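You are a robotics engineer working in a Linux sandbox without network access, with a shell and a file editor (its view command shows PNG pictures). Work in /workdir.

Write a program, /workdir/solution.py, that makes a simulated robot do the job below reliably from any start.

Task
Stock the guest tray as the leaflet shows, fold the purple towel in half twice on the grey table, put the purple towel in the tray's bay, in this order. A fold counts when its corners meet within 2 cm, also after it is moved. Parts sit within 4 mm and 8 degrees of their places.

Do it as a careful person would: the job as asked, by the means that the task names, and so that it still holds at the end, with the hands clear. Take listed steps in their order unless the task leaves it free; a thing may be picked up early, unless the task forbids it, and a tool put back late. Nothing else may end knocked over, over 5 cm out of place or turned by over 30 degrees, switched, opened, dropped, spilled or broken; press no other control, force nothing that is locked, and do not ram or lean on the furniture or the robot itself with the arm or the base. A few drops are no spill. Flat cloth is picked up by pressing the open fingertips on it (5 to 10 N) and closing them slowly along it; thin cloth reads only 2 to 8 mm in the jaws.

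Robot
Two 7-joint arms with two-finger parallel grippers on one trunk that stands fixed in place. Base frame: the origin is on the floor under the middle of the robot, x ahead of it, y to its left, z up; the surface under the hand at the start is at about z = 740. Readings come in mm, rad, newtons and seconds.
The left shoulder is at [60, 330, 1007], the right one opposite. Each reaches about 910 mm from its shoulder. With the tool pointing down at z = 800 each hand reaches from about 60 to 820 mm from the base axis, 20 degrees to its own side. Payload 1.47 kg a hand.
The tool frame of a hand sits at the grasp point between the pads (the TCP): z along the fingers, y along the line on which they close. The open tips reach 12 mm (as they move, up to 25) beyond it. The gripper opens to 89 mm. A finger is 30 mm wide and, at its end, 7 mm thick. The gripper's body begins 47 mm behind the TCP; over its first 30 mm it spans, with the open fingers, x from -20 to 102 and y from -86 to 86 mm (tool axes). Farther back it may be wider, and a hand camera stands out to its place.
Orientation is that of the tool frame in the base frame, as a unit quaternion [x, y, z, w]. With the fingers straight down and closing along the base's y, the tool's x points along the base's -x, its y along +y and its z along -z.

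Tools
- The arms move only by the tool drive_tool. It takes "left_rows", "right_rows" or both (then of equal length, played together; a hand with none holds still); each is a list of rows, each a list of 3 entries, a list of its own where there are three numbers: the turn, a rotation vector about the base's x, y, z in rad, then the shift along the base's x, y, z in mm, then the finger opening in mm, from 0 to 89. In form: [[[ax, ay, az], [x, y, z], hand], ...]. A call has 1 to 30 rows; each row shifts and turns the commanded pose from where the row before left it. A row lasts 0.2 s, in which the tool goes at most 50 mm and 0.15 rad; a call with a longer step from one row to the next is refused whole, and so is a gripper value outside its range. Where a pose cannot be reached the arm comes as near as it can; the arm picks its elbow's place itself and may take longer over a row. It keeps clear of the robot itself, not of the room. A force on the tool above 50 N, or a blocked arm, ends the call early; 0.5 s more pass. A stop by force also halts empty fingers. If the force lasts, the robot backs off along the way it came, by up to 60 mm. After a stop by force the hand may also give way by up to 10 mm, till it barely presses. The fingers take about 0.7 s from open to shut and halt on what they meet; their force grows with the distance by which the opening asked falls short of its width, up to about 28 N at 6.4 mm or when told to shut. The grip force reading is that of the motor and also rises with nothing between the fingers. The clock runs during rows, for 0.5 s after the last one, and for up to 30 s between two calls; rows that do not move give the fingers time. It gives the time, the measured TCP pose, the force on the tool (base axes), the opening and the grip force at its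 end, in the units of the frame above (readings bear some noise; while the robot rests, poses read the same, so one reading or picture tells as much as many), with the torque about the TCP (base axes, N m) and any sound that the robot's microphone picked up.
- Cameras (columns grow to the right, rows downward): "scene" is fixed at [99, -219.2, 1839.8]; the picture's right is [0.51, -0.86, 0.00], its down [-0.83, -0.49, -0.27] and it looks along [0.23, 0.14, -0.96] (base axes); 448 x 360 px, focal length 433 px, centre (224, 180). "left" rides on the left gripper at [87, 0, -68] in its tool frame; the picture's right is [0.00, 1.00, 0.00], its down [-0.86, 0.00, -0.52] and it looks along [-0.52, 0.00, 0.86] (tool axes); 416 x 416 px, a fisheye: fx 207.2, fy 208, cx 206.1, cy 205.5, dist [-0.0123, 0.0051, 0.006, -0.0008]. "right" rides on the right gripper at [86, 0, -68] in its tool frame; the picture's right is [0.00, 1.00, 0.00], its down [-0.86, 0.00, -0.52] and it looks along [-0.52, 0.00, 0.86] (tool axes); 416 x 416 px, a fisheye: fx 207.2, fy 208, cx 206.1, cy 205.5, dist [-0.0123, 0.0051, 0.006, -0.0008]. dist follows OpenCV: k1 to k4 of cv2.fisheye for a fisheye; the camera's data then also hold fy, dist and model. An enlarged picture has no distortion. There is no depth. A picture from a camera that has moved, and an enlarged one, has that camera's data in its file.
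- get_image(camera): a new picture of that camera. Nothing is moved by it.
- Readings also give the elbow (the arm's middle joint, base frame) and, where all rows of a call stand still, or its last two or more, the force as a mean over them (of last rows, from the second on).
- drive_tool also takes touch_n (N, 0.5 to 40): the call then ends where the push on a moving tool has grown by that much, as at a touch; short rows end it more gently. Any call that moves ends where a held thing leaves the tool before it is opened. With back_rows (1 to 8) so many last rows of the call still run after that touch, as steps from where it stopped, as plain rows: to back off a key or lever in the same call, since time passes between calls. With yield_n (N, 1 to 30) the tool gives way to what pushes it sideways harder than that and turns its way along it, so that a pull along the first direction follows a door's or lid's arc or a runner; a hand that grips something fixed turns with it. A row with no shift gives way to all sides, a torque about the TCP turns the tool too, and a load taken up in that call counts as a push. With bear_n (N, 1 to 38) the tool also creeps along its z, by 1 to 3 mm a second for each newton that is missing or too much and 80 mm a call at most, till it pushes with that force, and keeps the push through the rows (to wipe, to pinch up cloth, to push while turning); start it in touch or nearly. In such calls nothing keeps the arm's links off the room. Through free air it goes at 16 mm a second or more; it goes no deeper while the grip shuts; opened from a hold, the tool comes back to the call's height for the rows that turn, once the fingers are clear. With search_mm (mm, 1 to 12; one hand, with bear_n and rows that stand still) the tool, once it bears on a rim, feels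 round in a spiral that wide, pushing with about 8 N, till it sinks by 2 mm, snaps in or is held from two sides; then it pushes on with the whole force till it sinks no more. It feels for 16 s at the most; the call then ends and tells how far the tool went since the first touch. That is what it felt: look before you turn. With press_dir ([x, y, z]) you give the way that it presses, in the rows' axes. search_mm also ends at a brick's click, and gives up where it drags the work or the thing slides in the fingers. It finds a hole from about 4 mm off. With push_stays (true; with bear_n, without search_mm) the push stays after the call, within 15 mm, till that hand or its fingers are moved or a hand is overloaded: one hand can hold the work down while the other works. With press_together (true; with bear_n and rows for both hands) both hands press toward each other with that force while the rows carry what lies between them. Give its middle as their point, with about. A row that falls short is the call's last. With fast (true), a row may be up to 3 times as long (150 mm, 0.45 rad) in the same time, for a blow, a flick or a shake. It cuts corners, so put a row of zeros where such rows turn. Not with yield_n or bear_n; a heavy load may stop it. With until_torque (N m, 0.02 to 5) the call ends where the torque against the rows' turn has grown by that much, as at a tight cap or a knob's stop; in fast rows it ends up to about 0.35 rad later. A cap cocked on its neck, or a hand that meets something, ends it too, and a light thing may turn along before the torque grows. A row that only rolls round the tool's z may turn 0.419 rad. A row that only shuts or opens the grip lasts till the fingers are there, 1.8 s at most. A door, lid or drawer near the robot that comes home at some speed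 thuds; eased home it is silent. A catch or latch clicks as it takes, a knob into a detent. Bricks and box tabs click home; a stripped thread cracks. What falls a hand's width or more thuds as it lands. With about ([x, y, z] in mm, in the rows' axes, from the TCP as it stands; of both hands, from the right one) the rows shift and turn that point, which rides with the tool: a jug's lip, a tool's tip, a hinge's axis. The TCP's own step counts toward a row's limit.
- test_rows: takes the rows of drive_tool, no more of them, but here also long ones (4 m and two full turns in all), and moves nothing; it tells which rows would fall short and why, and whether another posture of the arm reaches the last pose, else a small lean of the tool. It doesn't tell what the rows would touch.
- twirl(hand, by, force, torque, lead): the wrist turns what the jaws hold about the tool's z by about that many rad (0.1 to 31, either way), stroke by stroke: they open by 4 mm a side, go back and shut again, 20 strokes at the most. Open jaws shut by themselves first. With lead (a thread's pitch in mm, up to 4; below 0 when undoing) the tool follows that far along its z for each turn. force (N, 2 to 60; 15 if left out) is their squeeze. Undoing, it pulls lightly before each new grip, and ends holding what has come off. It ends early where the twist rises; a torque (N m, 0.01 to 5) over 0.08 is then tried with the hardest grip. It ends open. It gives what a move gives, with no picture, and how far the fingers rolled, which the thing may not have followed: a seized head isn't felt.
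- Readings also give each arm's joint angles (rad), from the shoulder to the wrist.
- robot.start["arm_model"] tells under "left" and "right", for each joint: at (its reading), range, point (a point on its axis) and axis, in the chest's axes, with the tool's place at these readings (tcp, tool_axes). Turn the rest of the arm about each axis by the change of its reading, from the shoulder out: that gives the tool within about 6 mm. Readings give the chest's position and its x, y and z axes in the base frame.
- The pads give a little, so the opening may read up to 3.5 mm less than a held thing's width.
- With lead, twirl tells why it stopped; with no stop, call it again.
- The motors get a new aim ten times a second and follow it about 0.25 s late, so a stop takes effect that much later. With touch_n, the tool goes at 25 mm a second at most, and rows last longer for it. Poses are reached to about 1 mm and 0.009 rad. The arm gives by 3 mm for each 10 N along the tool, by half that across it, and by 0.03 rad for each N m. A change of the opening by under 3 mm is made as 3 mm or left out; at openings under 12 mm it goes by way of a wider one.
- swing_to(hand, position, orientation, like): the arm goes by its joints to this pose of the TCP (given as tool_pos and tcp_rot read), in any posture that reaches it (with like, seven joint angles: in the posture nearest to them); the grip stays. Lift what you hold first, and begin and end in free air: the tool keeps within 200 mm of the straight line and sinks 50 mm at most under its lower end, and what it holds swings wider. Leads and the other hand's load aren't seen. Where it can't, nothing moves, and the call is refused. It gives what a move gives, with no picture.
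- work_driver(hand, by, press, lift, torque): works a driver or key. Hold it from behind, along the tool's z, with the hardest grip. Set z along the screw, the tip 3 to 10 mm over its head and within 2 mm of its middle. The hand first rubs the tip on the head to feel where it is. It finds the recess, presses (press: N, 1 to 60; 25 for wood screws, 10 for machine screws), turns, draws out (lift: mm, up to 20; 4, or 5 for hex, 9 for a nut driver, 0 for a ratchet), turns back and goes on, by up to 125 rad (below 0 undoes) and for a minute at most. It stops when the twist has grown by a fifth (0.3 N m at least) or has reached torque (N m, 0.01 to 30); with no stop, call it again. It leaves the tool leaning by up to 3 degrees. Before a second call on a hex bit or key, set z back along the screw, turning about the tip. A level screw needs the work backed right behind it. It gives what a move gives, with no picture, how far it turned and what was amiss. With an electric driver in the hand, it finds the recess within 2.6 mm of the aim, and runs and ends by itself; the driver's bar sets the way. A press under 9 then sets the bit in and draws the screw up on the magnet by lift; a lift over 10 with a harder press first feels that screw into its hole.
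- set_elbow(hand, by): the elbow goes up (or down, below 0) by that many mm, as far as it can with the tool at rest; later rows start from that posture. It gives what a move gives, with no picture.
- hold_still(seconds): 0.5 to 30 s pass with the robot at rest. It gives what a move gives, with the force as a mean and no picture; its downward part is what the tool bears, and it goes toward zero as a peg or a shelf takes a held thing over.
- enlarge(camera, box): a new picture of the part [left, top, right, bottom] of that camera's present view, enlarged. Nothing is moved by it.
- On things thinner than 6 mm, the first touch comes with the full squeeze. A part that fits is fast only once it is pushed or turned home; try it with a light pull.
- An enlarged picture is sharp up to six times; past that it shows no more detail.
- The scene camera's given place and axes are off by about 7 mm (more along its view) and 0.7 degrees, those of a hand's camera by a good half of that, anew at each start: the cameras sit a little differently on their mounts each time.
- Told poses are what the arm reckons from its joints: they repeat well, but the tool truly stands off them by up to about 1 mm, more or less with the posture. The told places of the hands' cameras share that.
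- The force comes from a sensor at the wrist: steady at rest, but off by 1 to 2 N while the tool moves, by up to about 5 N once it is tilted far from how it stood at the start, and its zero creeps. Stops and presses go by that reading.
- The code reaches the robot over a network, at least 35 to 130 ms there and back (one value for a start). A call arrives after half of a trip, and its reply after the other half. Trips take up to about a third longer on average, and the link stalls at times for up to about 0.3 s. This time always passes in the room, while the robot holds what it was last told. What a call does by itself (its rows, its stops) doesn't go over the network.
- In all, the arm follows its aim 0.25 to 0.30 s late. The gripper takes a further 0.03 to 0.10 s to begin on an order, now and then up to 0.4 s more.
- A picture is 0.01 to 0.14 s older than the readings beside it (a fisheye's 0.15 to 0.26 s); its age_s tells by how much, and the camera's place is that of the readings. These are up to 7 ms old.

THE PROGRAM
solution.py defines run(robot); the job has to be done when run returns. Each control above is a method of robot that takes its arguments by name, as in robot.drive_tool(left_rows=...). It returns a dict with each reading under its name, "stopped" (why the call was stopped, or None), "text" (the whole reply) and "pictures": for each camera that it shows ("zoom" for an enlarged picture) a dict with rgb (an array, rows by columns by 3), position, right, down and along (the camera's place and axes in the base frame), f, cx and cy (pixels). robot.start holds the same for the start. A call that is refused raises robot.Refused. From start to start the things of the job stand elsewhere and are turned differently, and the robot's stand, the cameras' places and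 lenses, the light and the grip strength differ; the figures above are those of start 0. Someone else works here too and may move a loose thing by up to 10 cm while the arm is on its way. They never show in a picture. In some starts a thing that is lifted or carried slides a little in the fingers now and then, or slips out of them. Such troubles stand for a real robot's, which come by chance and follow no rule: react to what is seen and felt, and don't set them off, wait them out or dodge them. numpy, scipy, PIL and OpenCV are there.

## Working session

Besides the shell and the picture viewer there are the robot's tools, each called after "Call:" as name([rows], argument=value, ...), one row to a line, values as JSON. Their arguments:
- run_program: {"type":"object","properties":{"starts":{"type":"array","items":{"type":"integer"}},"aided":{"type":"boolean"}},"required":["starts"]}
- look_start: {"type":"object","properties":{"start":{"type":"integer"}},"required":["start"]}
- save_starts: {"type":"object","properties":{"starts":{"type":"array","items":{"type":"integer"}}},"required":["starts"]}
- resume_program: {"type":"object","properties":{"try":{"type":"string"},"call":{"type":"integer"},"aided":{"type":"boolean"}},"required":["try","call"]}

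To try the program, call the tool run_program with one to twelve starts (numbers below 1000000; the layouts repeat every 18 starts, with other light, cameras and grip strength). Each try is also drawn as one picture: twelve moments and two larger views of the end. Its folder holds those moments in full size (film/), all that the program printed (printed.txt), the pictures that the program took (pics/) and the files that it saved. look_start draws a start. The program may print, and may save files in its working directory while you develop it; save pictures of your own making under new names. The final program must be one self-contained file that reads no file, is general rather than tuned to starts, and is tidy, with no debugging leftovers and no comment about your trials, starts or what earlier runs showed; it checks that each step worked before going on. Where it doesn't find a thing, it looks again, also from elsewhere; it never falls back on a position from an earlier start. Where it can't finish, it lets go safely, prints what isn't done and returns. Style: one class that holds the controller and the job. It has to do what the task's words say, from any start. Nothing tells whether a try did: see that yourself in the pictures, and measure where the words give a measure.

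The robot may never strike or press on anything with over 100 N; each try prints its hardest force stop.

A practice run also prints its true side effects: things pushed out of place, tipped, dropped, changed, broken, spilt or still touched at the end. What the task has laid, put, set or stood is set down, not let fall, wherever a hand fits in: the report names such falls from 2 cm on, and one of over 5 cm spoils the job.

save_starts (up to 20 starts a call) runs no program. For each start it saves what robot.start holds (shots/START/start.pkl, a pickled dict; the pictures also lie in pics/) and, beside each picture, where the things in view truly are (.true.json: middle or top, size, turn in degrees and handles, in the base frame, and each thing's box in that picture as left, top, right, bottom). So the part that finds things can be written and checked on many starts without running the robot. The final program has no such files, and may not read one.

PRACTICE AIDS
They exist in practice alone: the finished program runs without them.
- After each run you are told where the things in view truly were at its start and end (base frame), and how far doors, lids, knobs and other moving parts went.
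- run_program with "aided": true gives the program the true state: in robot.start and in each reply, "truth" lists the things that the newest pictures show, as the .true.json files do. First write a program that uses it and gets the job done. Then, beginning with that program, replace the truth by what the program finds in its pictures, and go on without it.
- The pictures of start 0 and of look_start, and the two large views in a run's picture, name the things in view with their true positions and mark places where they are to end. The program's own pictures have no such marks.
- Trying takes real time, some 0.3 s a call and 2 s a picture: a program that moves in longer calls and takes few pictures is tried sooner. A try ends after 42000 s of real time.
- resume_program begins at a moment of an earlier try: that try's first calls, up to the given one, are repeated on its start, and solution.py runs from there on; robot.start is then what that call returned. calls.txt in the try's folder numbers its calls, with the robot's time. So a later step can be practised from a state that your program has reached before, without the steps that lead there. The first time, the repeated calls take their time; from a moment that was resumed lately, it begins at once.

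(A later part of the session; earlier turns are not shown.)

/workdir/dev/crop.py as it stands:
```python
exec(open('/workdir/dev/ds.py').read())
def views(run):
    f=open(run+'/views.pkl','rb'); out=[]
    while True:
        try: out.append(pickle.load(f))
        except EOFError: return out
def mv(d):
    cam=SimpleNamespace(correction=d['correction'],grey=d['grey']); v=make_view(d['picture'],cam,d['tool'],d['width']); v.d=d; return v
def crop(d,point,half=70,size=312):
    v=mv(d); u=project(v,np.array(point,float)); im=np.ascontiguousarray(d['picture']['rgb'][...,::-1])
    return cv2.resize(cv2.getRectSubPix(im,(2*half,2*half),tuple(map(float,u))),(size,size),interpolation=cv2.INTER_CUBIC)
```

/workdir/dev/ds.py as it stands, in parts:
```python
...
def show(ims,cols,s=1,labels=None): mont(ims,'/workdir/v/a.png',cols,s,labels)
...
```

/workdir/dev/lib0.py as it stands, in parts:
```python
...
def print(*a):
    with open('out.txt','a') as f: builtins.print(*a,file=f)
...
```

Call:
run_program(starts=[0,3,8,10,11,1,2,12,13,14,17,35], aided=true)

```text
start 0: the program ran to its end; ended at 177 s after 82 calls; force stops 0; side effects: none; picture: runs/046_start0/film.png
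truly, at the start (base frame, mm): bamboo guest tray middle [435.0, -358.0, 752.0], turned 82.0 degrees; white soap dish middle [317.0, 407.0, 758.0], turned -135.0 degrees; bamboo soap rack middle [438.0, 376.0, 753.0], turned -111.0 degrees; orange guest soap middle [297.0, 317.0, 762.0], turned -6.0 degrees; blue tooth mug middle [398.0, 227.0, 790.0], turned -92.0 degrees; green guest bottle middle [308.0, 241.0, 790.0], turned -2.0 degrees; pink guest bottle middle [328.0, 195.0, 790.0], turned 175.0 degrees; yellow guest bottle middle [390.0, 157.0, 790.0], turned -2.0 degrees; purple towel middle [426.0, 20.0, 743.0], its own corners [[256.0, 148.0, 754.0], [248.0, -98.0, 743.0], [592.0, -106.0, 743.0], [603.0, 136.0, 744.0]], 100% lying open; grey table top [645.0, -20.0, 740.0], turned -90.0 degrees; tray's bay top [428.0, -412.0, 747.0], turned 82.0 degrees; guest tray leaflet middle [712.0, -111.0, 873.0], turned -90.0 degrees; toiletries board middle [355.0, 289.0, 744.0], turned -92.0 degrees
truly, at the end (base frame, mm): bamboo guest tray middle [435.0, -358.0, 752.0], turned 82.0 degrees; white soap dish middle [317.0, 407.0, 758.0], turned -135.0 degrees; bamboo soap rack middle [438.0, 376.0, 753.0], turned -111.0 degrees; orange guest soap middle [297.0, 317.0, 762.0], turned -6.0 degrees; blue tooth mug middle [398.0, 227.0, 790.0], turned -92.0 degrees; green guest bottle middle [305.0, 247.0, 790.0], turned 7.0 degrees; pink guest bottle middle [333.0, 245.0, 790.0], turned 171.0 degrees; yellow guest bottle middle [390.0, 157.0, 790.0], turned -2.0 degrees; purple towel middle [411.0, -412.0, 768.0], its own corners [[423.0, -463.0, 750.0], [477.0, -470.0, 761.0], [443.0, -481.0, 750.0], [428.0, -480.0, 750.0]], 21% lying open; grey table top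 [645.0, -20.0, 740.0], turned -90.0 degrees; tray's bay top [428.0, -412.0, 747.0], turned 82.0 degrees; toiletries board middle [355.0, 289.0, 744.0], turned -92.0 degrees; guest tray leaflet middle [712.0, -111.0, 873.0], turned -90.0 degrees

start 3: the program ran to its end; ended at 175 s after 89 calls; force stops 0; side effects: none; picture: runs/046_start3/film.png
truly, at the start (base frame, mm): bamboo guest tray middle [410.0, -400.0, 752.0], turned 61.0 degrees; white soap dish middle [412.0, 488.0, 758.0], turned 86.0 degrees; bamboo soap rack middle [403.0, 376.0, 753.0], turned -84.0 degrees; orange guest soap middle [320.0, 336.0, 762.0], turned 154.0 degrees; blue tooth mug middle [410.0, 281.0, 790.0], turned -84.0 degrees; green guest bottle middle [295.0, 434.0, 790.0], turned 158.0 degrees; pink guest bottle middle [343.0, 239.0, 790.0], turned 56.0 degrees; yellow guest bottle middle [440.0, 211.0, 790.0], turned -11.0 degrees; purple towel middle [443.0, 58.0, 744.0], its own corners [[267.0, 177.0, 751.0], [273.0, -70.0, 743.0], [614.0, -57.0, 752.0], [612.0, 184.0, 750.0]], 100% lying open; grey table top [645.0, 30.0, 740.0], turned -90.0 degrees; tray's bay top [383.0, -447.0, 747.0], turned 61.0 degrees; toiletries board middle [359.0, 336.0, 744.0], turned -84.0 degrees; guest tray leaflet middle [710.0, -20.0, 873.0], turned -90.0 degrees
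truly, at the end (base frame, mm): bamboo guest tray middle [410.0, -400.0, 752.0], turned 61.0 degrees; white soap dish middle [412.0, 488.0, 758.0], turned 86.0 degrees; bamboo soap rack middle [403.0, 376.0, 753.0], turned -84.0 degrees; orange guest soap middle [320.0, 336.0, 762.0], turned 154.0 degrees; blue tooth mug middle [410.0, 281.0, 790.0], turned -84.0 degrees; green guest bottle middle [295.0, 434.0, 790.0], turned 158.0 degrees; pink guest bottle middle [343.0, 239.0, 790.0], turned 56.0 degrees; yellow guest bottle middle [440.0, 211.0, 790.0], turned -11.0 degrees; purple towel middle [365.0, -435.0, 772.0], its own corners [[356.0, -375.0, 750.0], [341.0, -362.0, 767.0], [351.0, -352.0, 754.0], [356.0, -358.0, 750.0]], 19% lying open; grey table top [645.0, 30.0, 740.0], turned -90.0 degrees; tray's bay top [383.0, -447.0, 747.0], turned 61.0 degrees; toiletries board middle [359.0, 336.0, 744.0], turned -84.0 degrees

start 8: the program ran to its end; ended at 168 s after 82 calls; force stops 0; side effects: none; picture: runs/046_start8/film.png
truly, at the start (base frame, mm): bamboo guest tray middle [472.0, -346.0, 752.0], turned 112.0 degrees; white soap dish middle [387.0, 452.0, 758.0], turned -107.0 degrees; bamboo soap rack middle [448.0, 345.0, 753.0], turned -90.0 degrees; orange guest soap middle [307.0, 332.0, 760.0], turned -1.0 degrees; blue tooth mug middle [445.0, 250.0, 790.0], turned -90.0 degrees; green guest bottle middle [531.0, 173.0, 754.0], turned 92.0 degrees; pink guest bottle middle [362.0, 268.0, 790.0], turned -133.0 degrees; yellow guest bottle middle [440.0, 180.0, 790.0], turned 0.0 degrees; purple towel middle [499.0, -6.0, 744.0], its own corners [[326.0, 119.0, 743.0], [325.0, -129.0, 743.0], [665.0, -127.0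, 754.0], [668.0, 114.0, 760.0]], 100% lying open; grey table top [695.0, -20.0, 740.0], turned -90.0 degrees; tray's bay top [492.0, -397.0, 747.0], turned 112.0 degrees; toiletries board middle [400.0, 310.0, 744.0], turned -90.0 degrees; guest tray leaflet middle [760.0, -70.0, 873.0], turned -90.0 degrees
truly, at the end (base frame, mm): bamboo guest tray middle [472.0, -346.0, 752.0], turned 112.0 degrees; white soap dish middle [387.0, 452.0, 758.0], turned -107.0 degrees; bamboo soap rack middle [448.0, 345.0, 753.0], turned -90.0 degrees; orange guest soap middle [307.0, 332.0, 760.0], turned -1.0 degrees; blue tooth mug middle [445.0, 250.0, 790.0], turned -90.0 degrees; green guest bottle middle [531.0, 173.0, 754.0], turned 92.0 degrees; pink guest bottle middle [362.0, 268.0, 790.0], turned -133.0 degrees; yellow guest bottle middle [440.0, 180.0, 790.0], turned 0.0 degrees; purple towel middle [481.0, -403.0, 770.0], its own corners [[531.0, -429.0, 754.0], [565.0, -426.0, 765.0], [543.0, -441.0, 750.0], [534.0, -448.0, 760.0]], 20% lying open; grey table top [695.0, -20.0, 740.0], turned -90.0 degrees; tray's bay top [492.0, -397.0, 747.0], turned 112.0 degrees; toiletries board middle [400.0, 310.0, 744.0], turned -90.0 degrees; guest tray leaflet middle [760.0, -70.0, 873.0], turned -90.0 degrees

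start 10: the program ran to its end; ended at 180 s after 87 calls; force stops 0; side effects: none; picture: runs/046_start10/film.png
truly, at the start (base frame, mm): bamboo guest tray middle [416.0, -436.0, 752.0], turned 75.0 degrees; white soap dish middle [344.0, 412.0, 758.0], turned -80.0 degrees; bamboo soap rack middle [437.0, 260.0, 750.0], turned -82.0 degrees; orange guest soap middle [324.0, 309.0, 762.0], turned -34.0 degrees; blue tooth mug middle [384.0, 145.0, 790.0], turned -79.0 degrees; green guest bottle middle [327.0, 207.0, 790.0], turned 3.0 degrees; pink guest bottle middle [409.0, 363.0, 790.0], turned -84.0 degrees; yellow guest bottle middle [288.0, 143.0, 790.0], turned 59.0 degrees; purple towel middle [436.0, -33.0, 744.0], its own corners [[269.0, 100.0, 743.0], [257.0, -147.0, 743.0], [598.0, -162.0, 749.0], [613.0, 79.0, 756.0]], 100% lying open; grey table top [645.0, -70.0, 740.0], turned -90.0 degrees; tray's bay top [402.0, -489.0, 747.0], turned 75.0 degrees; guest tray leaflet middle [695.0, -173.0, 873.0], turned -90.0 degrees; toiletries board middle [350.0, 260.0, 744.0], turned -90.0 degrees
truly, at the end (base frame, mm): bamboo guest tray middle [416.0, -436.0, 752.0], turned 75.0 degrees; white soap dish middle [344.0, 412.0, 758.0], turned -80.0 degrees; bamboo soap rack middle [437.0, 260.0, 750.0], turned -82.0 degrees; orange guest soap middle [324.0, 309.0, 762.0], turned -34.0 degrees; blue tooth mug middle [384.0, 145.0, 790.0], turned -79.0 degrees; green guest bottle middle [327.0, 207.0, 790.0], turned 0.0 degrees; pink guest bottle middle [409.0, 363.0, 790.0], turned -84.0 degrees; yellow guest bottle middle [287.0, 147.0, 790.0], turned 77.0 degrees; purple towel middle [406.0, -496.0, 766.0], its own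 corners [[436.0, -557.0, 750.0], [467.0, -563.0, 769.0], [461.0, -578.0, 757.0], [442.0, -563.0, 756.0]], 23% lying open; grey table top [645.0, -70.0, 740.0], turned -90.0 degrees; tray's bay top [402.0, -489.0, 747.0], turned 75.0 degrees; toiletries board middle [350.0, 260.0, 744.0], turned -90.0 degrees; guest tray leaflet middle [699.0, -173.0, 873.0], turned -91.0 degrees

start 11: the program ran to its end; ended at 172 s after 82 calls; force stops 0; side effects: none; picture: runs/046_start11/film.png
truly, at the start (base frame, mm): bamboo guest tray middle [435.0, -423.0, 752.0], turned 92.0 degrees; white soap dish middle [287.0, 382.0, 758.0], turned -88.0 degrees; bamboo soap rack middle [407.0, 295.0, 753.0], turned -86.0 degrees; orange guest soap middle [314.0, 279.0, 762.0], turned 4.0 degrees; blue tooth mug middle [409.0, 200.0, 790.0], turned -86.0 degrees; green guest bottle middle [235.0, 162.0, 754.0], turned -81.0 degrees; pink guest bottle middle [345.0, 157.0, 790.0], turned 177.0 degrees; yellow guest bottle middle [435.0, 383.0, 790.0], turned -37.0 degrees; purple towel middle [452.0, -45.0, 744.0], its own corners [[276.0, 76.0, 743.0], [282.0, -172.0, 743.0], [618.0, -161.0, 760.0], [618.0, 80.0, 760.0]], 100% lying open; grey table top [645.0, -70.0, 740.0], turned -90.0 degrees; tray's bay top [437.0, -478.0, 747.0], turned 92.0 degrees; toiletries board middle [361.0, 257.0, 744.0], turned -86.0 degrees; guest tray leaflet middle [710.0, -120.0, 873.0], turned -90.0 degrees
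truly, at the end (base frame, mm): bamboo guest tray middle [435.0, -423.0, 752.0], turned 92.0 degrees; white soap dish middle [287.0, 382.0, 758.0], turned -88.0 degrees; bamboo soap rack middle [407.0, 295.0, 753.0], turned -86.0 degrees; orange guest soap middle [314.0, 279.0, 762.0], turned 4.0 degrees; blue tooth mug middle [409.0, 200.0, 790.0], turned -86.0 degrees; green guest bottle middle [235.0, 162.0, 754.0], turned -81.0 degrees; pink guest bottle middle [346.0, 156.0, 790.0], turned 176.0 degrees; yellow guest bottle middle [435.0, 383.0, 790.0], turned -37.0 degrees; purple towel middle [445.0, -480.0, 765.0], its own corners [[483.0, -528.0, 750.0], [517.0, -532.0, 777.0], [507.0, -549.0, 751.0], [490.0, -537.0, 750.0]], 23% lying open; grey table top [645.0, -70.0, 740.0], turned -90.0 degrees; tray's bay top [437.0, -478.0, 747.0], turned 92.0 degrees; toiletries board middle [361.0, 257.0, 744.0], turned -86.0 degrees; guest tray leaflet middle [710.0, -120.0, 873.0], turned -90.0 degrees

start 1: the program ran to its end; ended at 175 s after 82 calls; force stops 0; side effects: none; picture: runs/046_start1/film.png
truly, at the start (base frame, mm): bamboo guest tray middle [473.0, -526.0, 752.0], turned 17.0 degrees; white soap dish middle [354.0, 349.0, 758.0], turned 50.0 degrees; bamboo soap rack middle [444.0, 246.0, 753.0], turned -93.0 degrees; orange guest soap middle [375.0, 219.0, 762.0], turned -3.0 degrees; blue tooth mug middle [401.0, 135.0, 790.0], turned -139.0 degrees; green guest bottle middle [319.0, 114.0, 790.0], turned 174.0 degrees; pink guest bottle middle [359.0, 66.0, 790.0], turned 172.0 degrees; yellow guest bottle middle [480.0, 401.0, 754.0], turned -3.0 degrees; purple towel middle [492.0, -101.0, 743.0], its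 own corners [[322.0, 28.0, 743.0], [315.0, -220.0, 743.0], [658.0, -226.0, 743.0], [666.0, 15.0, 756.0]], 100% lying open; grey table top [695.0, -120.0, 740.0], turned -90.0 degrees; tray's bay top [421.0, -542.0, 747.0], turned 17.0 degrees; toiletries board middle [395.0, 214.0, 744.0], turned -93.0 degrees; guest tray leaflet middle [760.0, -170.0, 873.0], turned -90.0 degrees
truly, at the end (base frame, mm): bamboo guest tray middle [473.0, -526.0, 752.0], turned 17.0 degrees; white soap dish middle [354.0, 349.0, 758.0], turned 50.0 degrees; bamboo soap rack middle [444.0, 246.0, 753.0], turned -93.0 degrees; orange guest soap middle [375.0, 219.0, 762.0], turned -3.0 degrees; blue tooth mug middle [401.0, 136.0, 790.0], turned -140.0 degrees; green guest bottle middle [319.0, 114.0, 790.0], turned 174.0 degrees; pink guest bottle middle [348.0, 117.0, 790.0], turned -143.0 degrees; yellow guest bottle middle [480.0, 401.0, 754.0], turned -3.0 degrees; purple towel middle [425.0, -544.0, 769.0], its own corners [[458.0, -506.0, 750.0], [448.0, -458.0, 759.0], [472.0, -479.0, 750.0], [466.0, -488.0, 750.0]], 21% lying open; grey table top [695.0, -120.0, 740.0], turned -90.0 degrees; tray's bay top [421.0, -542.0, 747.0], turned 17.0 degrees; toiletries board middle [395.0, 214.0, 744.0], turned -93.0 degrees

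start 2: the program ran to its end; ended at 145 s after 75 calls; force stops 0; side effects: none; picture: runs/046_start2/film.png
truly, at the start (base frame, mm): bamboo guest tray middle [414.0, -373.0, 752.0], turned 180.0 degrees; white soap dish middle [302.0, 369.0, 758.0], turned 134.0 degrees; bamboo soap rack middle [401.0, 270.0, 753.0], turned -91.0 degrees; orange guest soap middle [308.0, 262.0, 762.0], turned -1.0 degrees; blue tooth mug middle [412.0, 176.0, 790.0], turned -144.0 degrees; green guest bottle middle [282.0, 205.0, 790.0], turned -107.0 degrees; pink guest bottle middle [285.0, 107.0, 790.0], turned 176.0 degrees; yellow guest bottle middle [333.0, 108.0, 790.0], turned 13.0 degrees; purple towel middle [410.0, -89.0, 743.0], its own corners [[235.0, 36.0, 743.0], [236.0, -212.0, 743.0], [579.0, -209.0, 743.0], [584.0, 32.0, 744.0]], 100% lying open; grey table top [645.0, -70.0, 740.0], turned -90.0 degrees; tray's bay top [468.0, -374.0, 747.0], turned 180.0 degrees; toiletries board middle [353.0, 236.0, 744.0], turned -91.0 degrees; guest tray leaflet middle [712.0, -99.0, 873.0], turned -90.0 degrees
truly, at the end (base frame, mm): bamboo guest tray middle [414.0, -373.0, 752.0], turned 180.0 degrees; white soap dish middle [302.0, 369.0, 758.0], turned 134.0 degrees; bamboo soap rack middle [401.0, 270.0, 753.0], turned -91.0 degrees; orange guest soap middle [308.0, 262.0, 762.0], turned -1.0 degrees; blue tooth mug middle [412.0, 176.0, 790.0], turned -144.0 degrees; green guest bottle middle [282.0, 205.0, 790.0], turned -107.0 degrees; pink guest bottle middle [285.0, 107.0, 790.0], turned 178.0 degrees; yellow guest bottle middle [351.0, 156.0, 763.0], turned -23.0 degrees; purple towel middle [465.0, -352.0, 768.0],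 its own corners [[509.0, -315.0, 750.0], [523.0, -294.0, 779.0], [534.0, -293.0, 754.0], [520.0, -306.0, 750.0]], 22% lying open; grey table top [645.0, -70.0, 740.0], turned -90.0 degrees; tray's bay top [468.0, -374.0, 747.0], turned 180.0 degrees; toiletries board middle [353.0, 236.0, 744.0], turned -91.0 degrees; guest tray leaflet middle [712.0, -99.0, 873.0], turned -90.0 degrees

start 12: the program ran to its end; ended at 170 s after 82 calls; force stops 0; side effects: none; picture: runs/046_start12/film.png
truly, at the start (base frame, mm): bamboo guest tray middle [409.0, -391.0, 752.0], turned -85.0 degrees; white soap dish middle [305.0, 396.0, 758.0], turned 70.0 degrees; bamboo soap rack middle [406.0, 278.0, 753.0], turned -92.0 degrees; orange guest soap middle [279.0, 142.0, 762.0], turned -169.0 degrees; blue tooth mug middle [399.0, 184.0, 790.0], turned -92.0 degrees; green guest bottle middle [279.0, 231.0, 790.0], turned -77.0 degrees; pink guest bottle middle [361.0, 118.0, 790.0], turned 56.0 degrees; yellow guest bottle middle [410.0, 435.0, 754.0], turned -5.0 degrees; purple towel middle [439.0, -49.0, 743.0], its own corners [[266.0, 75.0, 743.0], [266.0, -173.0, 743.0], [608.0, -169.0, 743.0], [612.0, 72.0, 749.0]], 100% lying open; grey table top [645.0, -70.0, 740.0], turned -90.0 degrees; tray's bay top [404.0, -337.0, 747.0], turned -85.0 degrees; toiletries board middle [357.0, 245.0, 744.0], turned -92.0 degrees; guest tray leaflet middle [710.0, -120.0, 873.0], turned -90.0 degrees
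truly, at the end (base frame, mm): bamboo guest tray middle [409.0, -391.0, 752.0], turned -85.0 degrees; white soap dish middle [305.0, 396.0, 758.0], turned 70.0 degrees; bamboo soap rack middle [406.0, 278.0, 753.0], turned -92.0 degrees; orange guest soap middle [276.0, 147.0, 762.0], turned -159.0 degrees; blue tooth mug middle [399.0, 184.0, 790.0], turned -92.0 degrees; green guest bottle middle [279.0, 231.0, 790.0], turned -77.0 degrees; pink guest bottle middle [360.0, 122.0, 790.0], turned 38.0 degrees; yellow guest bottle middle [410.0, 435.0, 754.0], turned -5.0 degrees; purple towel middle [389.0, -336.0, 768.0], its own corners [[413.0, -384.0, 750.0], [460.0, -382.0, 767.0], [433.0, -393.0, 750.0], [420.0, -399.0, 750.0]], 21% lying open; grey table top [645.0, -70.0, 740.0], turned -90.0 degrees; tray's bay top [404.0, -337.0, 747.0], turned -85.0 degrees; toiletries board middle [357.0, 245.0, 744.0], turned -92.0 degrees; guest tray leaflet middle [710.0, -120.0, 873.0], turned -90.0 degrees

start 13: the program ran to its end; ended at 182 s after 84 calls; force stops 0; side effects: none; picture: runs/046_start13/film.png
truly, at the start (base frame, mm): bamboo guest tray middle [399.0, -321.0, 752.0], turned 96.0 degrees; white soap dish middle [332.0, 475.0, 758.0], turned 3.0 degrees; bamboo soap rack middle [429.0, 415.0, 753.0], turned -178.0 degrees; orange guest soap middle [266.0, 397.0, 761.0], turned 0.0 degrees; blue tooth mug middle [406.0, 307.0, 790.0], turned -87.0 degrees; green guest bottle middle [488.0, 526.0, 754.0], turned 99.0 degrees; pink guest bottle middle [326.0, 275.0, 790.0], turned 137.0 degrees; yellow guest bottle middle [289.0, 220.0, 790.0], turned 34.0 degrees; purple towel middle [451.0, 50.0, 744.0], its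 own corners [[276.0, 173.0, 743.0], [279.0, -75.0, 743.0], [617.0, -68.0, 757.0], [618.0, 173.0, 760.0]], 100% lying open; grey table top [645.0, 30.0, 740.0], turned -90.0 degrees; tray's bay top [405.0, -375.0, 747.0], turned 96.0 degrees; toiletries board middle [358.0, 364.0, 744.0], turned -87.0 degrees; guest tray leaflet middle [710.0, -20.0, 873.0], turned -90.0 degrees
truly, at the end (base frame, mm): bamboo guest tray middle [399.0, -321.0, 752.0], turned 96.0 degrees; bamboo soap rack middle [429.0, 415.0, 753.0], turned -178.0 degrees; orange guest soap middle [266.0, 397.0, 761.0], turned 0.0 degrees; blue tooth mug middle [406.0, 307.0, 790.0], turned -87.0 degrees; green guest bottle middle [488.0, 526.0, 754.0], turned 99.0 degrees; pink guest bottle middle [326.0, 275.0, 790.0], turned 137.0 degrees; yellow guest bottle middle [289.0, 220.0, 790.0], turned 34.0 degrees; purple towel middle [405.0, -383.0, 763.0], its own corners [[458.0, -435.0, 750.0], [477.0, -433.0, 770.0], [475.0, -445.0, 757.0], [454.0, -450.0, 752.0]], 24% lying open; grey table top [645.0, 30.0, 740.0], turned -90.0 degrees; tray's bay top [405.0, -375.0, 747.0], turned 96.0 degrees; toiletries board middle [358.0, 364.0, 744.0], turned -87.0 degrees; guest tray leaflet middle [710.0, -20.0, 873.0], turned -90.0 degrees

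start 14: the program ran to its end; ended at 172 s after 82 calls; force stops 0; side effects: none; picture: runs/046_start14/film.png
truly, at the start (base frame, mm): bamboo guest tray middle [429.0, -344.0, 752.0], turned -104.0 degrees; white soap dish middle [301.0, 403.0, 758.0], turned -65.0 degrees; bamboo soap rack middle [439.0, 322.0, 750.0], turned -93.0 degrees; orange guest soap middle [351.0, 281.0, 762.0], turned 32.0 degrees; blue tooth mug middle [395.0, 200.0, 790.0], turned -90.0 degrees; green guest bottle middle [335.0, 204.0, 790.0], turned -14.0 degrees; pink guest bottle middle [381.0, 125.0, 790.0], turned -70.0 degrees; yellow guest bottle middle [482.0, 122.0, 754.0], turned 90.0 degrees; purple towel middle [438.0, -35.0, 743.0], its own corners [[271.0, 98.0, 743.0], [259.0, -150.0, 743.0], [602.0, -163.0, 743.0], [616.0, 77.0, 753.0]], 100% lying open; grey table top [645.0, -70.0, 740.0], turned -90.0 degrees; tray's bay top [442.0, -291.0, 747.0], turned -104.0 degrees; toiletries board middle [350.0, 260.0, 744.0], turned -90.0 degrees; guest tray leaflet middle [711.0, -104.0, 873.0], turned -90.0 degrees
truly, at the end (base frame, mm): bamboo guest tray middle [429.0, -344.0, 752.0], turned -104.0 degrees; white soap dish middle [301.0, 403.0, 758.0], turned -65.0 degrees; bamboo soap rack middle [439.0, 322.0, 750.0], turned -93.0 degrees; orange guest soap middle [351.0, 281.0, 762.0], turned 32.0 degrees; blue tooth mug middle [395.0, 200.0, 790.0], turned -90.0 degrees; green guest bottle middle [335.0, 205.0, 790.0], turned -17.0 degrees; pink guest bottle middle [381.0, 125.0, 790.0], turned -70.0 degrees; yellow guest bottle middle [482.0, 122.0, 754.0], turned 90.0 degrees; purple towel middle [440.0, -287.0, 764.0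], its own corners [[405.0, -225.0, 750.0], [383.0, -219.0, 771.0], [389.0, -204.0, 757.0], [402.0, -211.0, 754.0]], 25% lying open; grey table top [645.0, -70.0, 740.0], turned -90.0 degrees; tray's bay top [442.0, -291.0, 747.0], turned -104.0 degrees; toiletries board middle [350.0, 260.0, 744.0], turned -90.0 degrees; guest tray leaflet middle [711.0, -104.0, 873.0], turned -90.0 degrees

start 17: the program ran to its end; ended at 167 s after 82 calls; force stops 0; side effects: none; picture: runs/046_start17/film.png
truly, at the start (base frame, mm): bamboo guest tray middle [460.0, -461.0, 752.0], turned 6.0 degrees; white soap dish middle [328.0, 403.0, 758.0], turned 161.0 degrees; bamboo soap rack middle [476.0, 386.0, 753.0], turned 23.0 degrees; orange guest soap middle [392.0, 319.0, 762.0], turned 168.0 degrees; blue tooth mug middle [471.0, 238.0, 790.0], turned -79.0 degrees; green guest bottle middle [473.0, 168.0, 790.0], turned -174.0 degrees; pink guest bottle middle [319.0, 116.0, 754.0], turned 102.0 degrees; yellow guest bottle middle [413.0, 167.0, 790.0], turned 47.0 degrees; purple towel middle [490.0, -85.0, 743.0], its own corners [[314.0, 37.0, 743.0], [318.0, -211.0, 743.0], [660.0, -202.0, 744.0], [661.0, 38.0, 748.0]], 100% lying open; grey table top [695.0, -70.0, 740.0], turned -90.0 degrees; tray's bay top [406.0, -466.0, 747.0], turned 6.0 degrees; toiletries board middle [416.0, 288.0, 744.0], turned -79.0 degrees; guest tray leaflet middle [760.0, -120.0, 873.0], turned -90.0 degrees
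truly, at the end (base frame, mm): bamboo guest tray middle [460.0, -461.0, 752.0], turned 6.0 degrees; white soap dish middle [328.0, 403.0, 758.0], turned 161.0 degrees; bamboo soap rack middle [476.0, 386.0, 753.0], turned 23.0 degrees; orange guest soap middle [392.0, 319.0, 762.0], turned 168.0 degrees; blue tooth mug middle [471.0, 238.0, 790.0], turned -79.0 degrees; green guest bottle middle [473.0, 168.0, 790.0], turned -174.0 degrees; pink guest bottle middle [319.0, 116.0, 754.0], turned 102.0 degrees; yellow guest bottle middle [413.0, 167.0, 790.0], turned 47.0 degrees; purple towel middle [408.0, -485.0, 769.0], its own corners [[456.0, -462.0, 750.0], [444.0, -407.0, 766.0], [466.0, -431.0, 750.0], [465.0, -454.0, 750.0]], 20% lying open; grey table top [695.0, -70.0, 740.0], turned -90.0 degrees; tray's bay top [406.0, -466.0, 747.0], turned 6.0 degrees; toiletries board middle [416.0, 288.0, 744.0], turned -79.0 degrees

start 35: the program ran to its end; ended at 172 s after 82 calls; force stops 0; side effects: none; picture: runs/046_start35/film.png
truly, at the start (base frame, mm): bamboo guest tray middle [460.0, -461.0, 752.0], turned 6.0 degrees; white soap dish middle [328.0, 403.0, 758.0], turned 161.0 degrees; bamboo soap rack middle [476.0, 386.0, 753.0], turned 23.0 degrees; orange guest soap middle [392.0, 319.0, 762.0], turned 168.0 degrees; blue tooth mug middle [471.0, 238.0, 790.0], turned -79.0 degrees; green guest bottle middle [473.0, 168.0, 790.0], turned -174.0 degrees; pink guest bottle middle [319.0, 116.0, 754.0], turned 102.0 degrees; yellow guest bottle middle [413.0, 167.0, 790.0], turned 47.0 degrees; purple towel middle [490.0, -85.0, 743.0], its own corners [[314.0, 37.0, 743.0], [318.0, -211.0, 743.0], [660.0, -202.0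, 744.0], [661.0, 38.0, 748.0]], 100% lying open; grey table top [695.0, -70.0, 740.0], turned -90.0 degrees; tray's bay top [406.0, -466.0, 747.0], turned 6.0 degrees; toiletries board middle [416.0, 288.0, 744.0], turned -79.0 degrees; guest tray leaflet middle [760.0, -120.0, 873.0], turned -90.0 degrees
truly, at the end (base frame, mm): bamboo guest tray middle [460.0, -461.0, 752.0], turned 6.0 degrees; white soap dish middle [328.0, 403.0, 758.0], turned 161.0 degrees; bamboo soap rack middle [476.0, 386.0, 753.0], turned 23.0 degrees; orange guest soap middle [392.0, 319.0, 762.0], turned 168.0 degrees; blue tooth mug middle [471.0, 238.0, 790.0], turned -79.0 degrees; green guest bottle middle [473.0, 168.0, 790.0], turned -174.0 degrees; pink guest bottle middle [319.0, 116.0, 754.0], turned 102.0 degrees; yellow guest bottle middle [413.0, 167.0, 790.0], turned 47.0 degrees; purple towel middle [407.0, -445.0, 773.0], its own corners [[451.0, -410.0, 750.0], [458.0, -387.0, 767.0], [472.0, -390.0, 750.0], [461.0, -399.0, 751.0]], 18% lying open; grey table top [695.0, -70.0, 740.0], turned -90.0 degrees; tray's bay top [406.0, -466.0, 747.0], turned 6.0 degrees; toiletries board middle [416.0, 288.0, 744.0], turned -79.0 degrees
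```

```bash
cd /workdir; python3 sm.py 046
```

```text
  8 [-1,0.5] | 1,10 -8,11 | w15/6N w28/11N | F 0,10 -1,6 5,2 t33 S11 | D 0,9 -1,4 5,0 t33 S12 | B 0,19 -10,13 -34,1 t66 S38 hang 86,89,87,75 at -56,13 -15deg
 17 [-1,0.5] | 5,8 -8,10 | w16/5N w27/8N | F 3,8 7,13 11,1 t36 S15 | D 4,8 7,12 13,-1 t37 S15 | B -9,7 -32,3 -51,-22 t68 S56 hang 86,88,86,69 at -55,-19 163deg
 12 [-1,0.5] | 6,13 -8,16 | w15/3N w26/8N | F 4,13 5,11 12,7 t36 S15 | D 5,13 6,12 12,7 t36 S15 | B -10,12 -21,3 -44,-15 t69 S47 hang 84,86,84,74 at -56,-14 159deg
 35 [-1,0] | 4,9 -9,13 | w16/3N w28/6N | F 3,8 4,11 10,3 t35 S13 | D 2,9 3,12 9,3 t35 S13 | B -12,7 -24,16 -23,1 t77 S29 hang 85,88,88,74 at -51,21 162deg
 11 [-1,0] | 3,8 -7,10 | w14/4N w26/9N | F 0,8 4,12 8,0 t33 S13 | D 0,8 4,12 9,0 t34 S14 | B -8,7 -27,16 -34,-2 t54 S34 hang 85,89,87,72 at -58,-7 -13deg
 10 [-1,0] | 1,7 -2,8 | w16/6N w27/7N | F 1,6 2,16 0,1 t38 S17 | D 0,6 0,9 -1,-6 t37 S17 | B -7,3 -30,10 -31,-5 t51 S33 hang 89,84,86,74 at -59,-4 -6deg
  1 [1,0.5] | 1,9 -9,12 | w16/5N w26/7N | F 0,9 0,11 5,2 t32 S11 | D 0,10 0,11 5,1 t32 S11 | B -17,9 -25,16 -48,-5 t69 S49 hang 86,89,90,73 at -52,-3 168deg
  0 [1,0.5] | 2,11 -7,14 | w14/3N w26/9N | F 1,11 5,11 9,5 t34 S13 | D 1,11 5,12 9,5 t34 S13 | B -12,12 -26,6 -51,-18 t62 S54 hang 86,91,84,76 at -57,17 -19deg
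 13 [1,0.5] | 8,11 -7,14 | w16/5N w27/9N | F 5,10 6,11 11,7 t37 S14 | D 5,11 5,12 10,8 t36 S14 | B 1,15 -18,7 -18,-4 t65 S29 hang 84,87,87,78 at -62,0 -15deg
  3 [1,1] | 7,12 -7,13 | w8/16N w26/12N | F 6,10 6,21 10,14 t37 S23 | D 6,11 3,13 7,0 t38 S14 | B -11,12 -19,13 -19,-1 t72 S24 hang 78,81,83,69 at -52,22 165deg
  2 [1,1] | -1,8 -10,11 | w14/4N w25/6N | F -1,9 1,13 6,2 t33 S14 | D -1,9 1,13 6,1 t33 S14 | B -11,8 -27,19 -23,8 t63 S33 hang 86,87,88,71 at -51,-21 -13deg
 14 [1,1] | 4,9 -8,10 | w15/4N w26/10N | F 2,10 5,14 9,3 t34 S15 | D 2,10 5,14 9,2 t33 S15 | B -8,11 -22,13 -22,-2 t55 S26 hang 81,85,83,68 at -57,-3 -9deg
```

```bash
cd /workdir; grep -E "PEEK (pinched|hang)|FINAL" runs/046_start0/out.txt runs/046_start14/out.txt | cut -d: -f2 | cut -c1-170; cat > dev/t26.py <<'E'
exec(open('/workdir/dev/crop.py').read())
ims=[]
for a in sys.argv[1:]:
    r,ks=a.split(':'); D=views('runs/'+r)
    for k in ks.split(','):
        d=D[int(k)]; ims.append(np.clip(crop(d,d['truth']['purple towel']['centre'],150,400)*1.3,0,255).astype('u1'))
show(ims,4,1)
E
python3 dev/t26.py 046_start0:-3,-1 046_start14:-3,-1 046_start11:-3,-1 046_start35:-3,-1
```

```text
    PEEK pinched w13.6 tips    9 -85   5 |  -74 113   3 | -72 125  13 | -58-119  22 | -43-129   3 | mid [12.  1.  7.] top 36
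    PEEK pinched w26.0 tips   32   0  14 |  -26  51   3 | -25  63   7 | -23  61  15 | -20  53  27 | mid [32.  3. 17.] top 55
    PEEK hang    w24.4 tips  114-438 177 |  117-492 110 | 126-508 120 | 139-505 132 | 159-497 160 | mid [ 114. -442.  163.] top 221
FINAL   0,  0,10 -12, 12,10 -26,  6,10 -51,-18,21 top 62 SPREAD 54 at [ 423. -463.] 153deg BAY mid [-57.  17.  28.] c0 [-106.   -2.   10.] turn -19
    PEEK pinched w15.2 tips    9 -85   4 |  -75 113   3 | -71 123  15 | -56-121  29 | -40-130   3 | mid [13. -1.  7.] top 38
    PEEK pinched w25.6 tips   31   1  14 |  -26  50   3 | -24  59   8 | -23  63  13 | -18  51  28 | mid [32.  2. 17.] top 56
    PEEK hang    w24.8 tips  100-281 178 |  100-233 113 |  93-219 121 |  91-212 133 |  67-227 153 | mid [ 101. -281.  166.] top 218
FINAL   0,  0,10  -8, 11,14 -22, 13,17 -22, -2,31 top 55 SPREAD 26 at [ 405. -225.] -23deg BAY mid [-57.  -3.  24.] c0 [-109.  -52.   10.] turn -9
```

View /workdir/v/a.png

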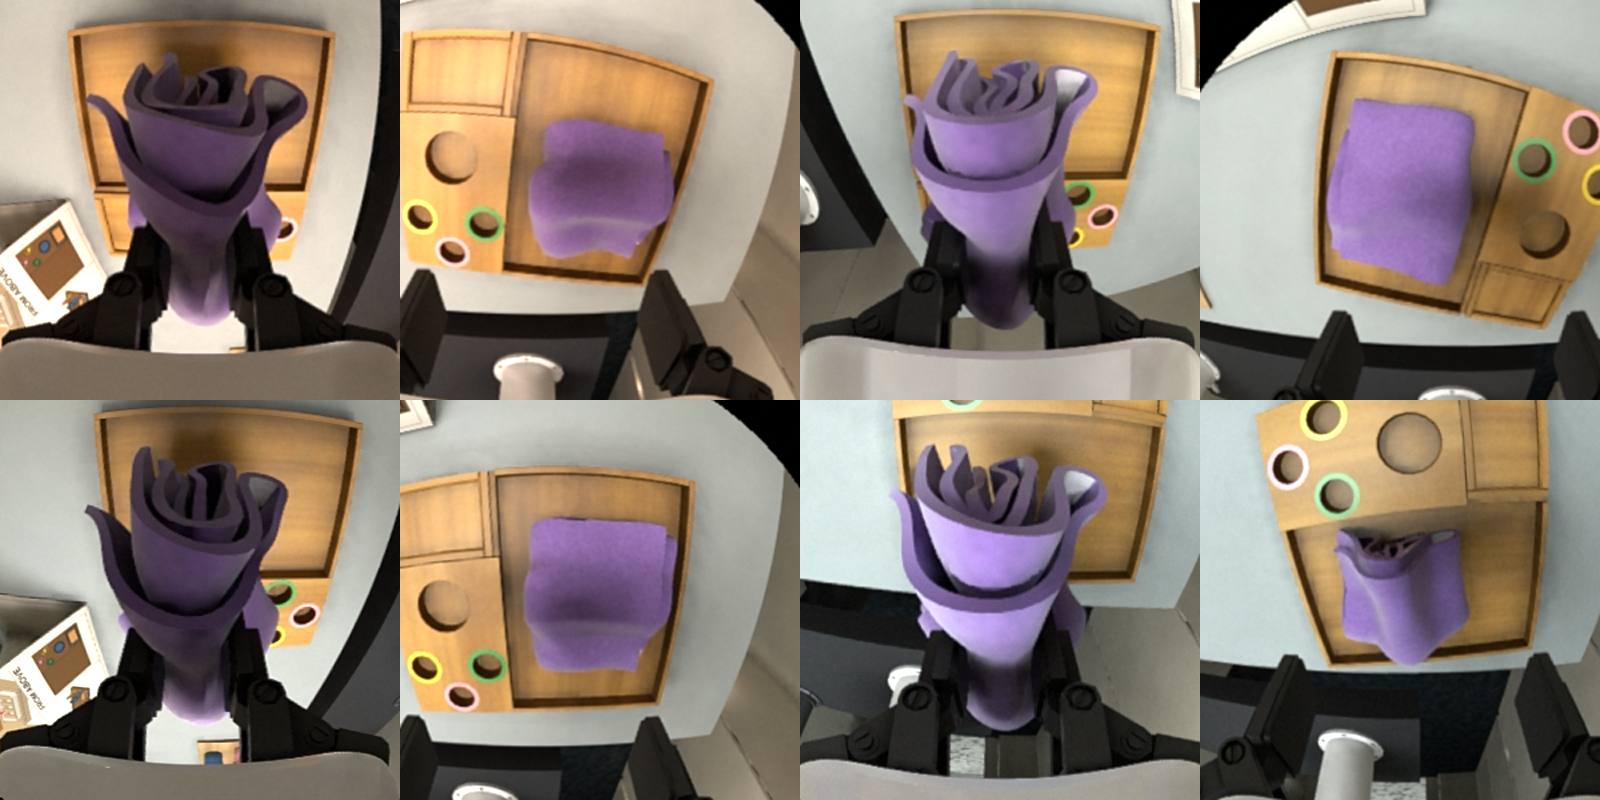

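```bash
cd /workdir; ls -t dev | head -8; ls -t *.py | head -5; grep -l "hop" dev/*.py *.py; cat $(grep -l "def hop" dev/*.py | head -1) | head -70; grep -A22 "carry_towel" runs/046_start0/out.txt | cut -c1-150; tail -12 runs/046_start0/calls.txt
```

```text
t26.py
cfg.py
debug.py
t27.py
half.pkl
t25.py
t24.py
xa.py
solution.py
b1.py
sm.py
mk.py
x1.py
dev/t24.py
dev/xa.py
carry_towel  [t134 c67 cpu5]
 pinch 88 0 4 [t138 c68 cpu5]
    stretch 16
    hold [(26.0, 9.4, 780)]
    PEEK pinched w26.0 tips   32   0  14 |  -26  51   3 | -25  63   7 | -23  61  15 | -20  53  27 | mid [32.  3. 17.] top 55
    force 9.4
    hold [(24.4, 4.1, 943)]
    PEEK hang    w24.4 tips  114-438 177 |  117-492 110 | 126-508 120 | 139-505 132 | 159-497 160 | mid [ 114. -442.  163.] top 221
    pic29 tray [ 435.3 -357.8  740. ] yaw 82 r0.71 err [0.3 0.2] tilt 0/0 yaw 0.1
FINAL   0,  0,10 -12, 12,10 -26,  6,10 -51,-18,21 top 62 SPREAD 54 at [ 423. -463.] 153deg BAY mid [-57.  17.  28.] c0 [-106.   -2.   10.] turn -19
END t177 calls 82 pics 31 cpu 6 left bulges 485 525
71 146.0 s get_image
72 152.5 s drive_tool
73 152.6 s get_image
74 155.2 s drive_tool
75 161.6 s drive_tool
76 161.8 s get_image
77 162.0 s get_image
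78 165.4 s drive_tool
79 170.7 s drive_tool
80 172.1 s drive_tool
81 176.6 s drive_tool
82 176.8 s get_image
```

```bash
cd /workdir; cat dev/xa.py; python3 - <<'E'
exec(open('/workdir/dev/crop.py').read())
for i,d in enumerate(views('runs/046_start0')[-4:]): print(d['clock'],d['tool'][:3,3].round())
E
grep -E "PEEK|HOP|hop" runs/040_start11/out.txt | cut -c1-170
```

```text
def truth_corners(s,h='right'):
    s.look(h); return inward(s.things['towel'].pose,s.robot.truth['purple towel']['own_corners'])
def sweep(s,place,direction,side,opening,lean,last,layers,bear=7):
    h='right'; height=max(THICKNESS[layers],6+opening*np.sin(lean))
    O=[opening]*7+[*np.arange(opening-3.4,max(last+1,5+3*layers),-3.4)]+[last]*2
    path=[pinching(at_height(place,height),direction,side,lean,max(o,5+3*layers)) for o in O]
    s.travel(h,shifted(path[0],UP*50),opening); s.drive({h:path[:2]},step=20)
    s.drive({h:path},O,bear_n=bear); s.peek('pinched'); log('    grip',s.reading['right_grip_force'])
def fold_left(s):
    towel=s.things['towel']; h='right'; F=FOLD
    near_left, near_right, far_right, far_left = towel.corners
    ahead, left = towel.pose[:3, 0], towel.pose[:3, 1]
    width = (near_left + far_left - near_right - far_right) @ left / 2
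    x=inward(towel.pose, towel.corners)[:2, 0].mean() + F["s"]; at=lambda *p:outward(towel.pose,p)
    s.use(h); s.peek('before')
    sweep(s,at(x,F['reach']-width/2,0),left,-1,(F['reach']+14)/np.cos(F['lean']),F['lean'],F.get('last',0),2)
    y=F['reach']-width/2-30
    s.drive({h:[pinching(at(x,y,22),left,-1,F['lean'])]*2},step=6); s.peek('taut')
    c=truth_corners(s); tips=inward(towel.pose,backed(s.pose(h),-25)[:3,3]); edge=(c[0,1]+c[3,1])/2
    end=2*edge-tips[1]-248+F.get('const',4); log('    END',round(end),'held',round(248-edge+tips[1]))
    s.turn_over({h:(at(x+F['ahead'],end,F['height']),-1)},left,(F['lean'],-F['back']),F['rise'])
    s.release({h:1},-left,F['back'],F['reach']+20,F['floor'])
    towel.pose = shifted(towel.pose, left * (width / 4-25))
def carry_towel(s):
    h='right'; H=CFG['hop']; T=s.things['towel']
    P=lambda y,z:pinching(outward(T.pose,[0,y,z]),T.pose[:3,1],-1,0)
    s.use(h); s.travel(h,P(-45,80),0); s.drive({h:[P(-45,17)]*2+[P(-85,17)]*2+[P(-85,80)]},step=8); T.pose=shifted(T.pose,-40*T.pose[:3,1])
    for _ in range(2):
        s.look_at_towel(); T=s.things['towel']; s.use(h)
        d=T.pose[:3,:3]@unit(np.array([*H['d'],0.])); o=H['o']; lean=H.get('lean',0); place=outward(T.pose,[*H['at'],0])+d*o/2*(lean==0)
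        side=min((-1,1),key=lambda side:strain(h,pinching(place,d,side,lean)))
        s.peek('before'); sweep(s,place,d,side,o,lean,H.get('last',0),4,H.get('bear',7)); down=s.pose(h)
        if lean:
            s.drive({h:[shifted(down,d*a+UP*b) for a,b in((16,27),(34,55),(44,150))]},step=20); s.peek('hang')
            s.drive({h:[shifted(down,d*a+UP*b) for a,b in((90,150),(80,100),(50,60),(20,30),(0,14),(-15,10))]},step=15); s.peek('down')
            s.release({h:side},d,.15,60,4)
        else:
            s.drive({h:[shifted(down,UP*130)]},step=20); s.peek('hang'); s.drive({h:[shifted(down,UP*8)]},step=12); s.peek('down')
            O=[s.openings[h]]*3+[*np.arange(s.width(h)+3.4,o,3.4)]; mid=backed(s.pose(h),-25)[:3,3]
            s.drive({h:[pinching(mid+d*max(e,s.width(h))/2,d,side,0,max(e,s.width(h))) for e in O]},O,bear_n=H.get('out',4),awaited='left the tool'); s.peek('opened')
            s.drive({h:[shifted(s.pose(h),UP*90)]},step=25); s.peek('free')
        log('HOPPED',s.stack())
Debug.fold_left=fold_left; Debug.carry_towel=carry_towel; Debug.final=lambda s:None
152.5 [360.  29. 780.]
161.6 [ 427. -413.  943.]
161.6 [ 427. -413.  943.]
176.6 [ 436. -358.  935.]
CFG {'towel': 1, 'watch': 1, 'hop': {'at': (0, 0), 'd': (1, 0), 'o': 88, 'last': 24}, 'fold': {'reach': 50, 'last': 0}}
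    PEEK before  w88.8 tips   29-112 170 |  -72 111   3 | -71 119  13 | -68-126  13 | -61-136   3 | mid [13. -6.  6.] top 19
    PEEK pinched w12.4 tips    7 -76   4 |  -72 108   3 | -70 117  13 | -44-113  48 | -37-120   6 | mid [14. -3.  9.] top 48
    PEEK taut    w12.0 tips    4-103  18 |  -74  92   3 | -72 100  12 | -59-133  52 | -42-145  16 | mid [ 12. -22.  11.] top 52
    PEEK turned  w12.4 tips    3  51  29 |  -75  89   3 | -72  98  12 | -66  50  67 | -50  19  43 | mid [11. 35. 19.] top 69
    PEEK free    w69.5 tips    2  77 111 |  -75  89   3 | -73  98   8 | -68 107  12 | -63 100  26 | mid [11. 43. 13.] top 37
    PEEK before  w88.4 tips   16-106 170 |  -87  46   3 | -85  54   8 | -81  62  12 | -76  54  26 | mid [-2. -3. 13.] top 38
    PEEK pinched w25.6 tips   33   0  14 |  -22  46   3 | -21  54   8 | -18  62  13 | -15  51  26 | mid [33. -2. 18.] top 57
    PEEK hang    w25.6 tips   32  -1 141 |   17  46  82 |   8  56  91 |   5  66 103 | -11  49 122 | mid [ 33.  -3. 131.] top 184
    PEEK down    w25.6 tips   33   1  22 |   -1  53   3 |  -5  63   6 |  -4  72  10 |  -7  58  23 | mid [33.  0. 22.] top 66
    PEEK opened  w86.7 tips   34   1   5 |  -41  50   3 | -46  59   8 | -48  67  12 | -40  55  27 | mid [33.  0. 13.] top 35
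    PEEK free    w86.7 tips   33   0  95 |  -41  49   3 | -47  59   8 | -49  66  12 | -41  55  26 | mid [33.  0. 14.] top 34
HOPPED   0,  0, 3  -5, 10, 8  -7, 17,12   0,  5,26 top 34 SPREAD 19 at [281.  19.] 0deg
    PEEK before  w86.7 tips  -17-106 171 |  -76  46   3 | -82  56   8 | -83  63  12 | -76  52  26 | mid [-1. -2. 14.] top 34
    PEEK pinched w25.6 tips   32   1  15 |  -16  47   3 | -22  56   8 | -23  63  13 | -16  51  24 | mid [31. -2. 18.] top 56
    PEEK hang    w25.2 tips   32   0 141 |   13  47  88 |   7  59  95 |  -1  67 106 | -12  50 126 | mid [ 33.  -3. 134.] top 183
    PEEK down    w25.2 tips   33   2  24 |   -4  52   3 |  -4  64   7 |  -7  73  12 |  -7  57  23 | mid [33.  0. 24.] top 65
    PEEK opened  w86.3 tips   33   1   6 |  -44  48   3 | -46  60   8 | -48  67  12 | -41  54  27 | mid [32.  0. 13.] top 34
    PEEK free    w86.3 tips   33   1  95 |  -45  48   3 | -46  59   8 | -49  66  12 | -42  55  26 | mid [32. -1. 14.] top 33
HOPPED   0,  0, 3  -2, 10, 8  -5, 17,12   2,  7,26 top 33 SPREAD 19 at [312.  21.] -0deg
```

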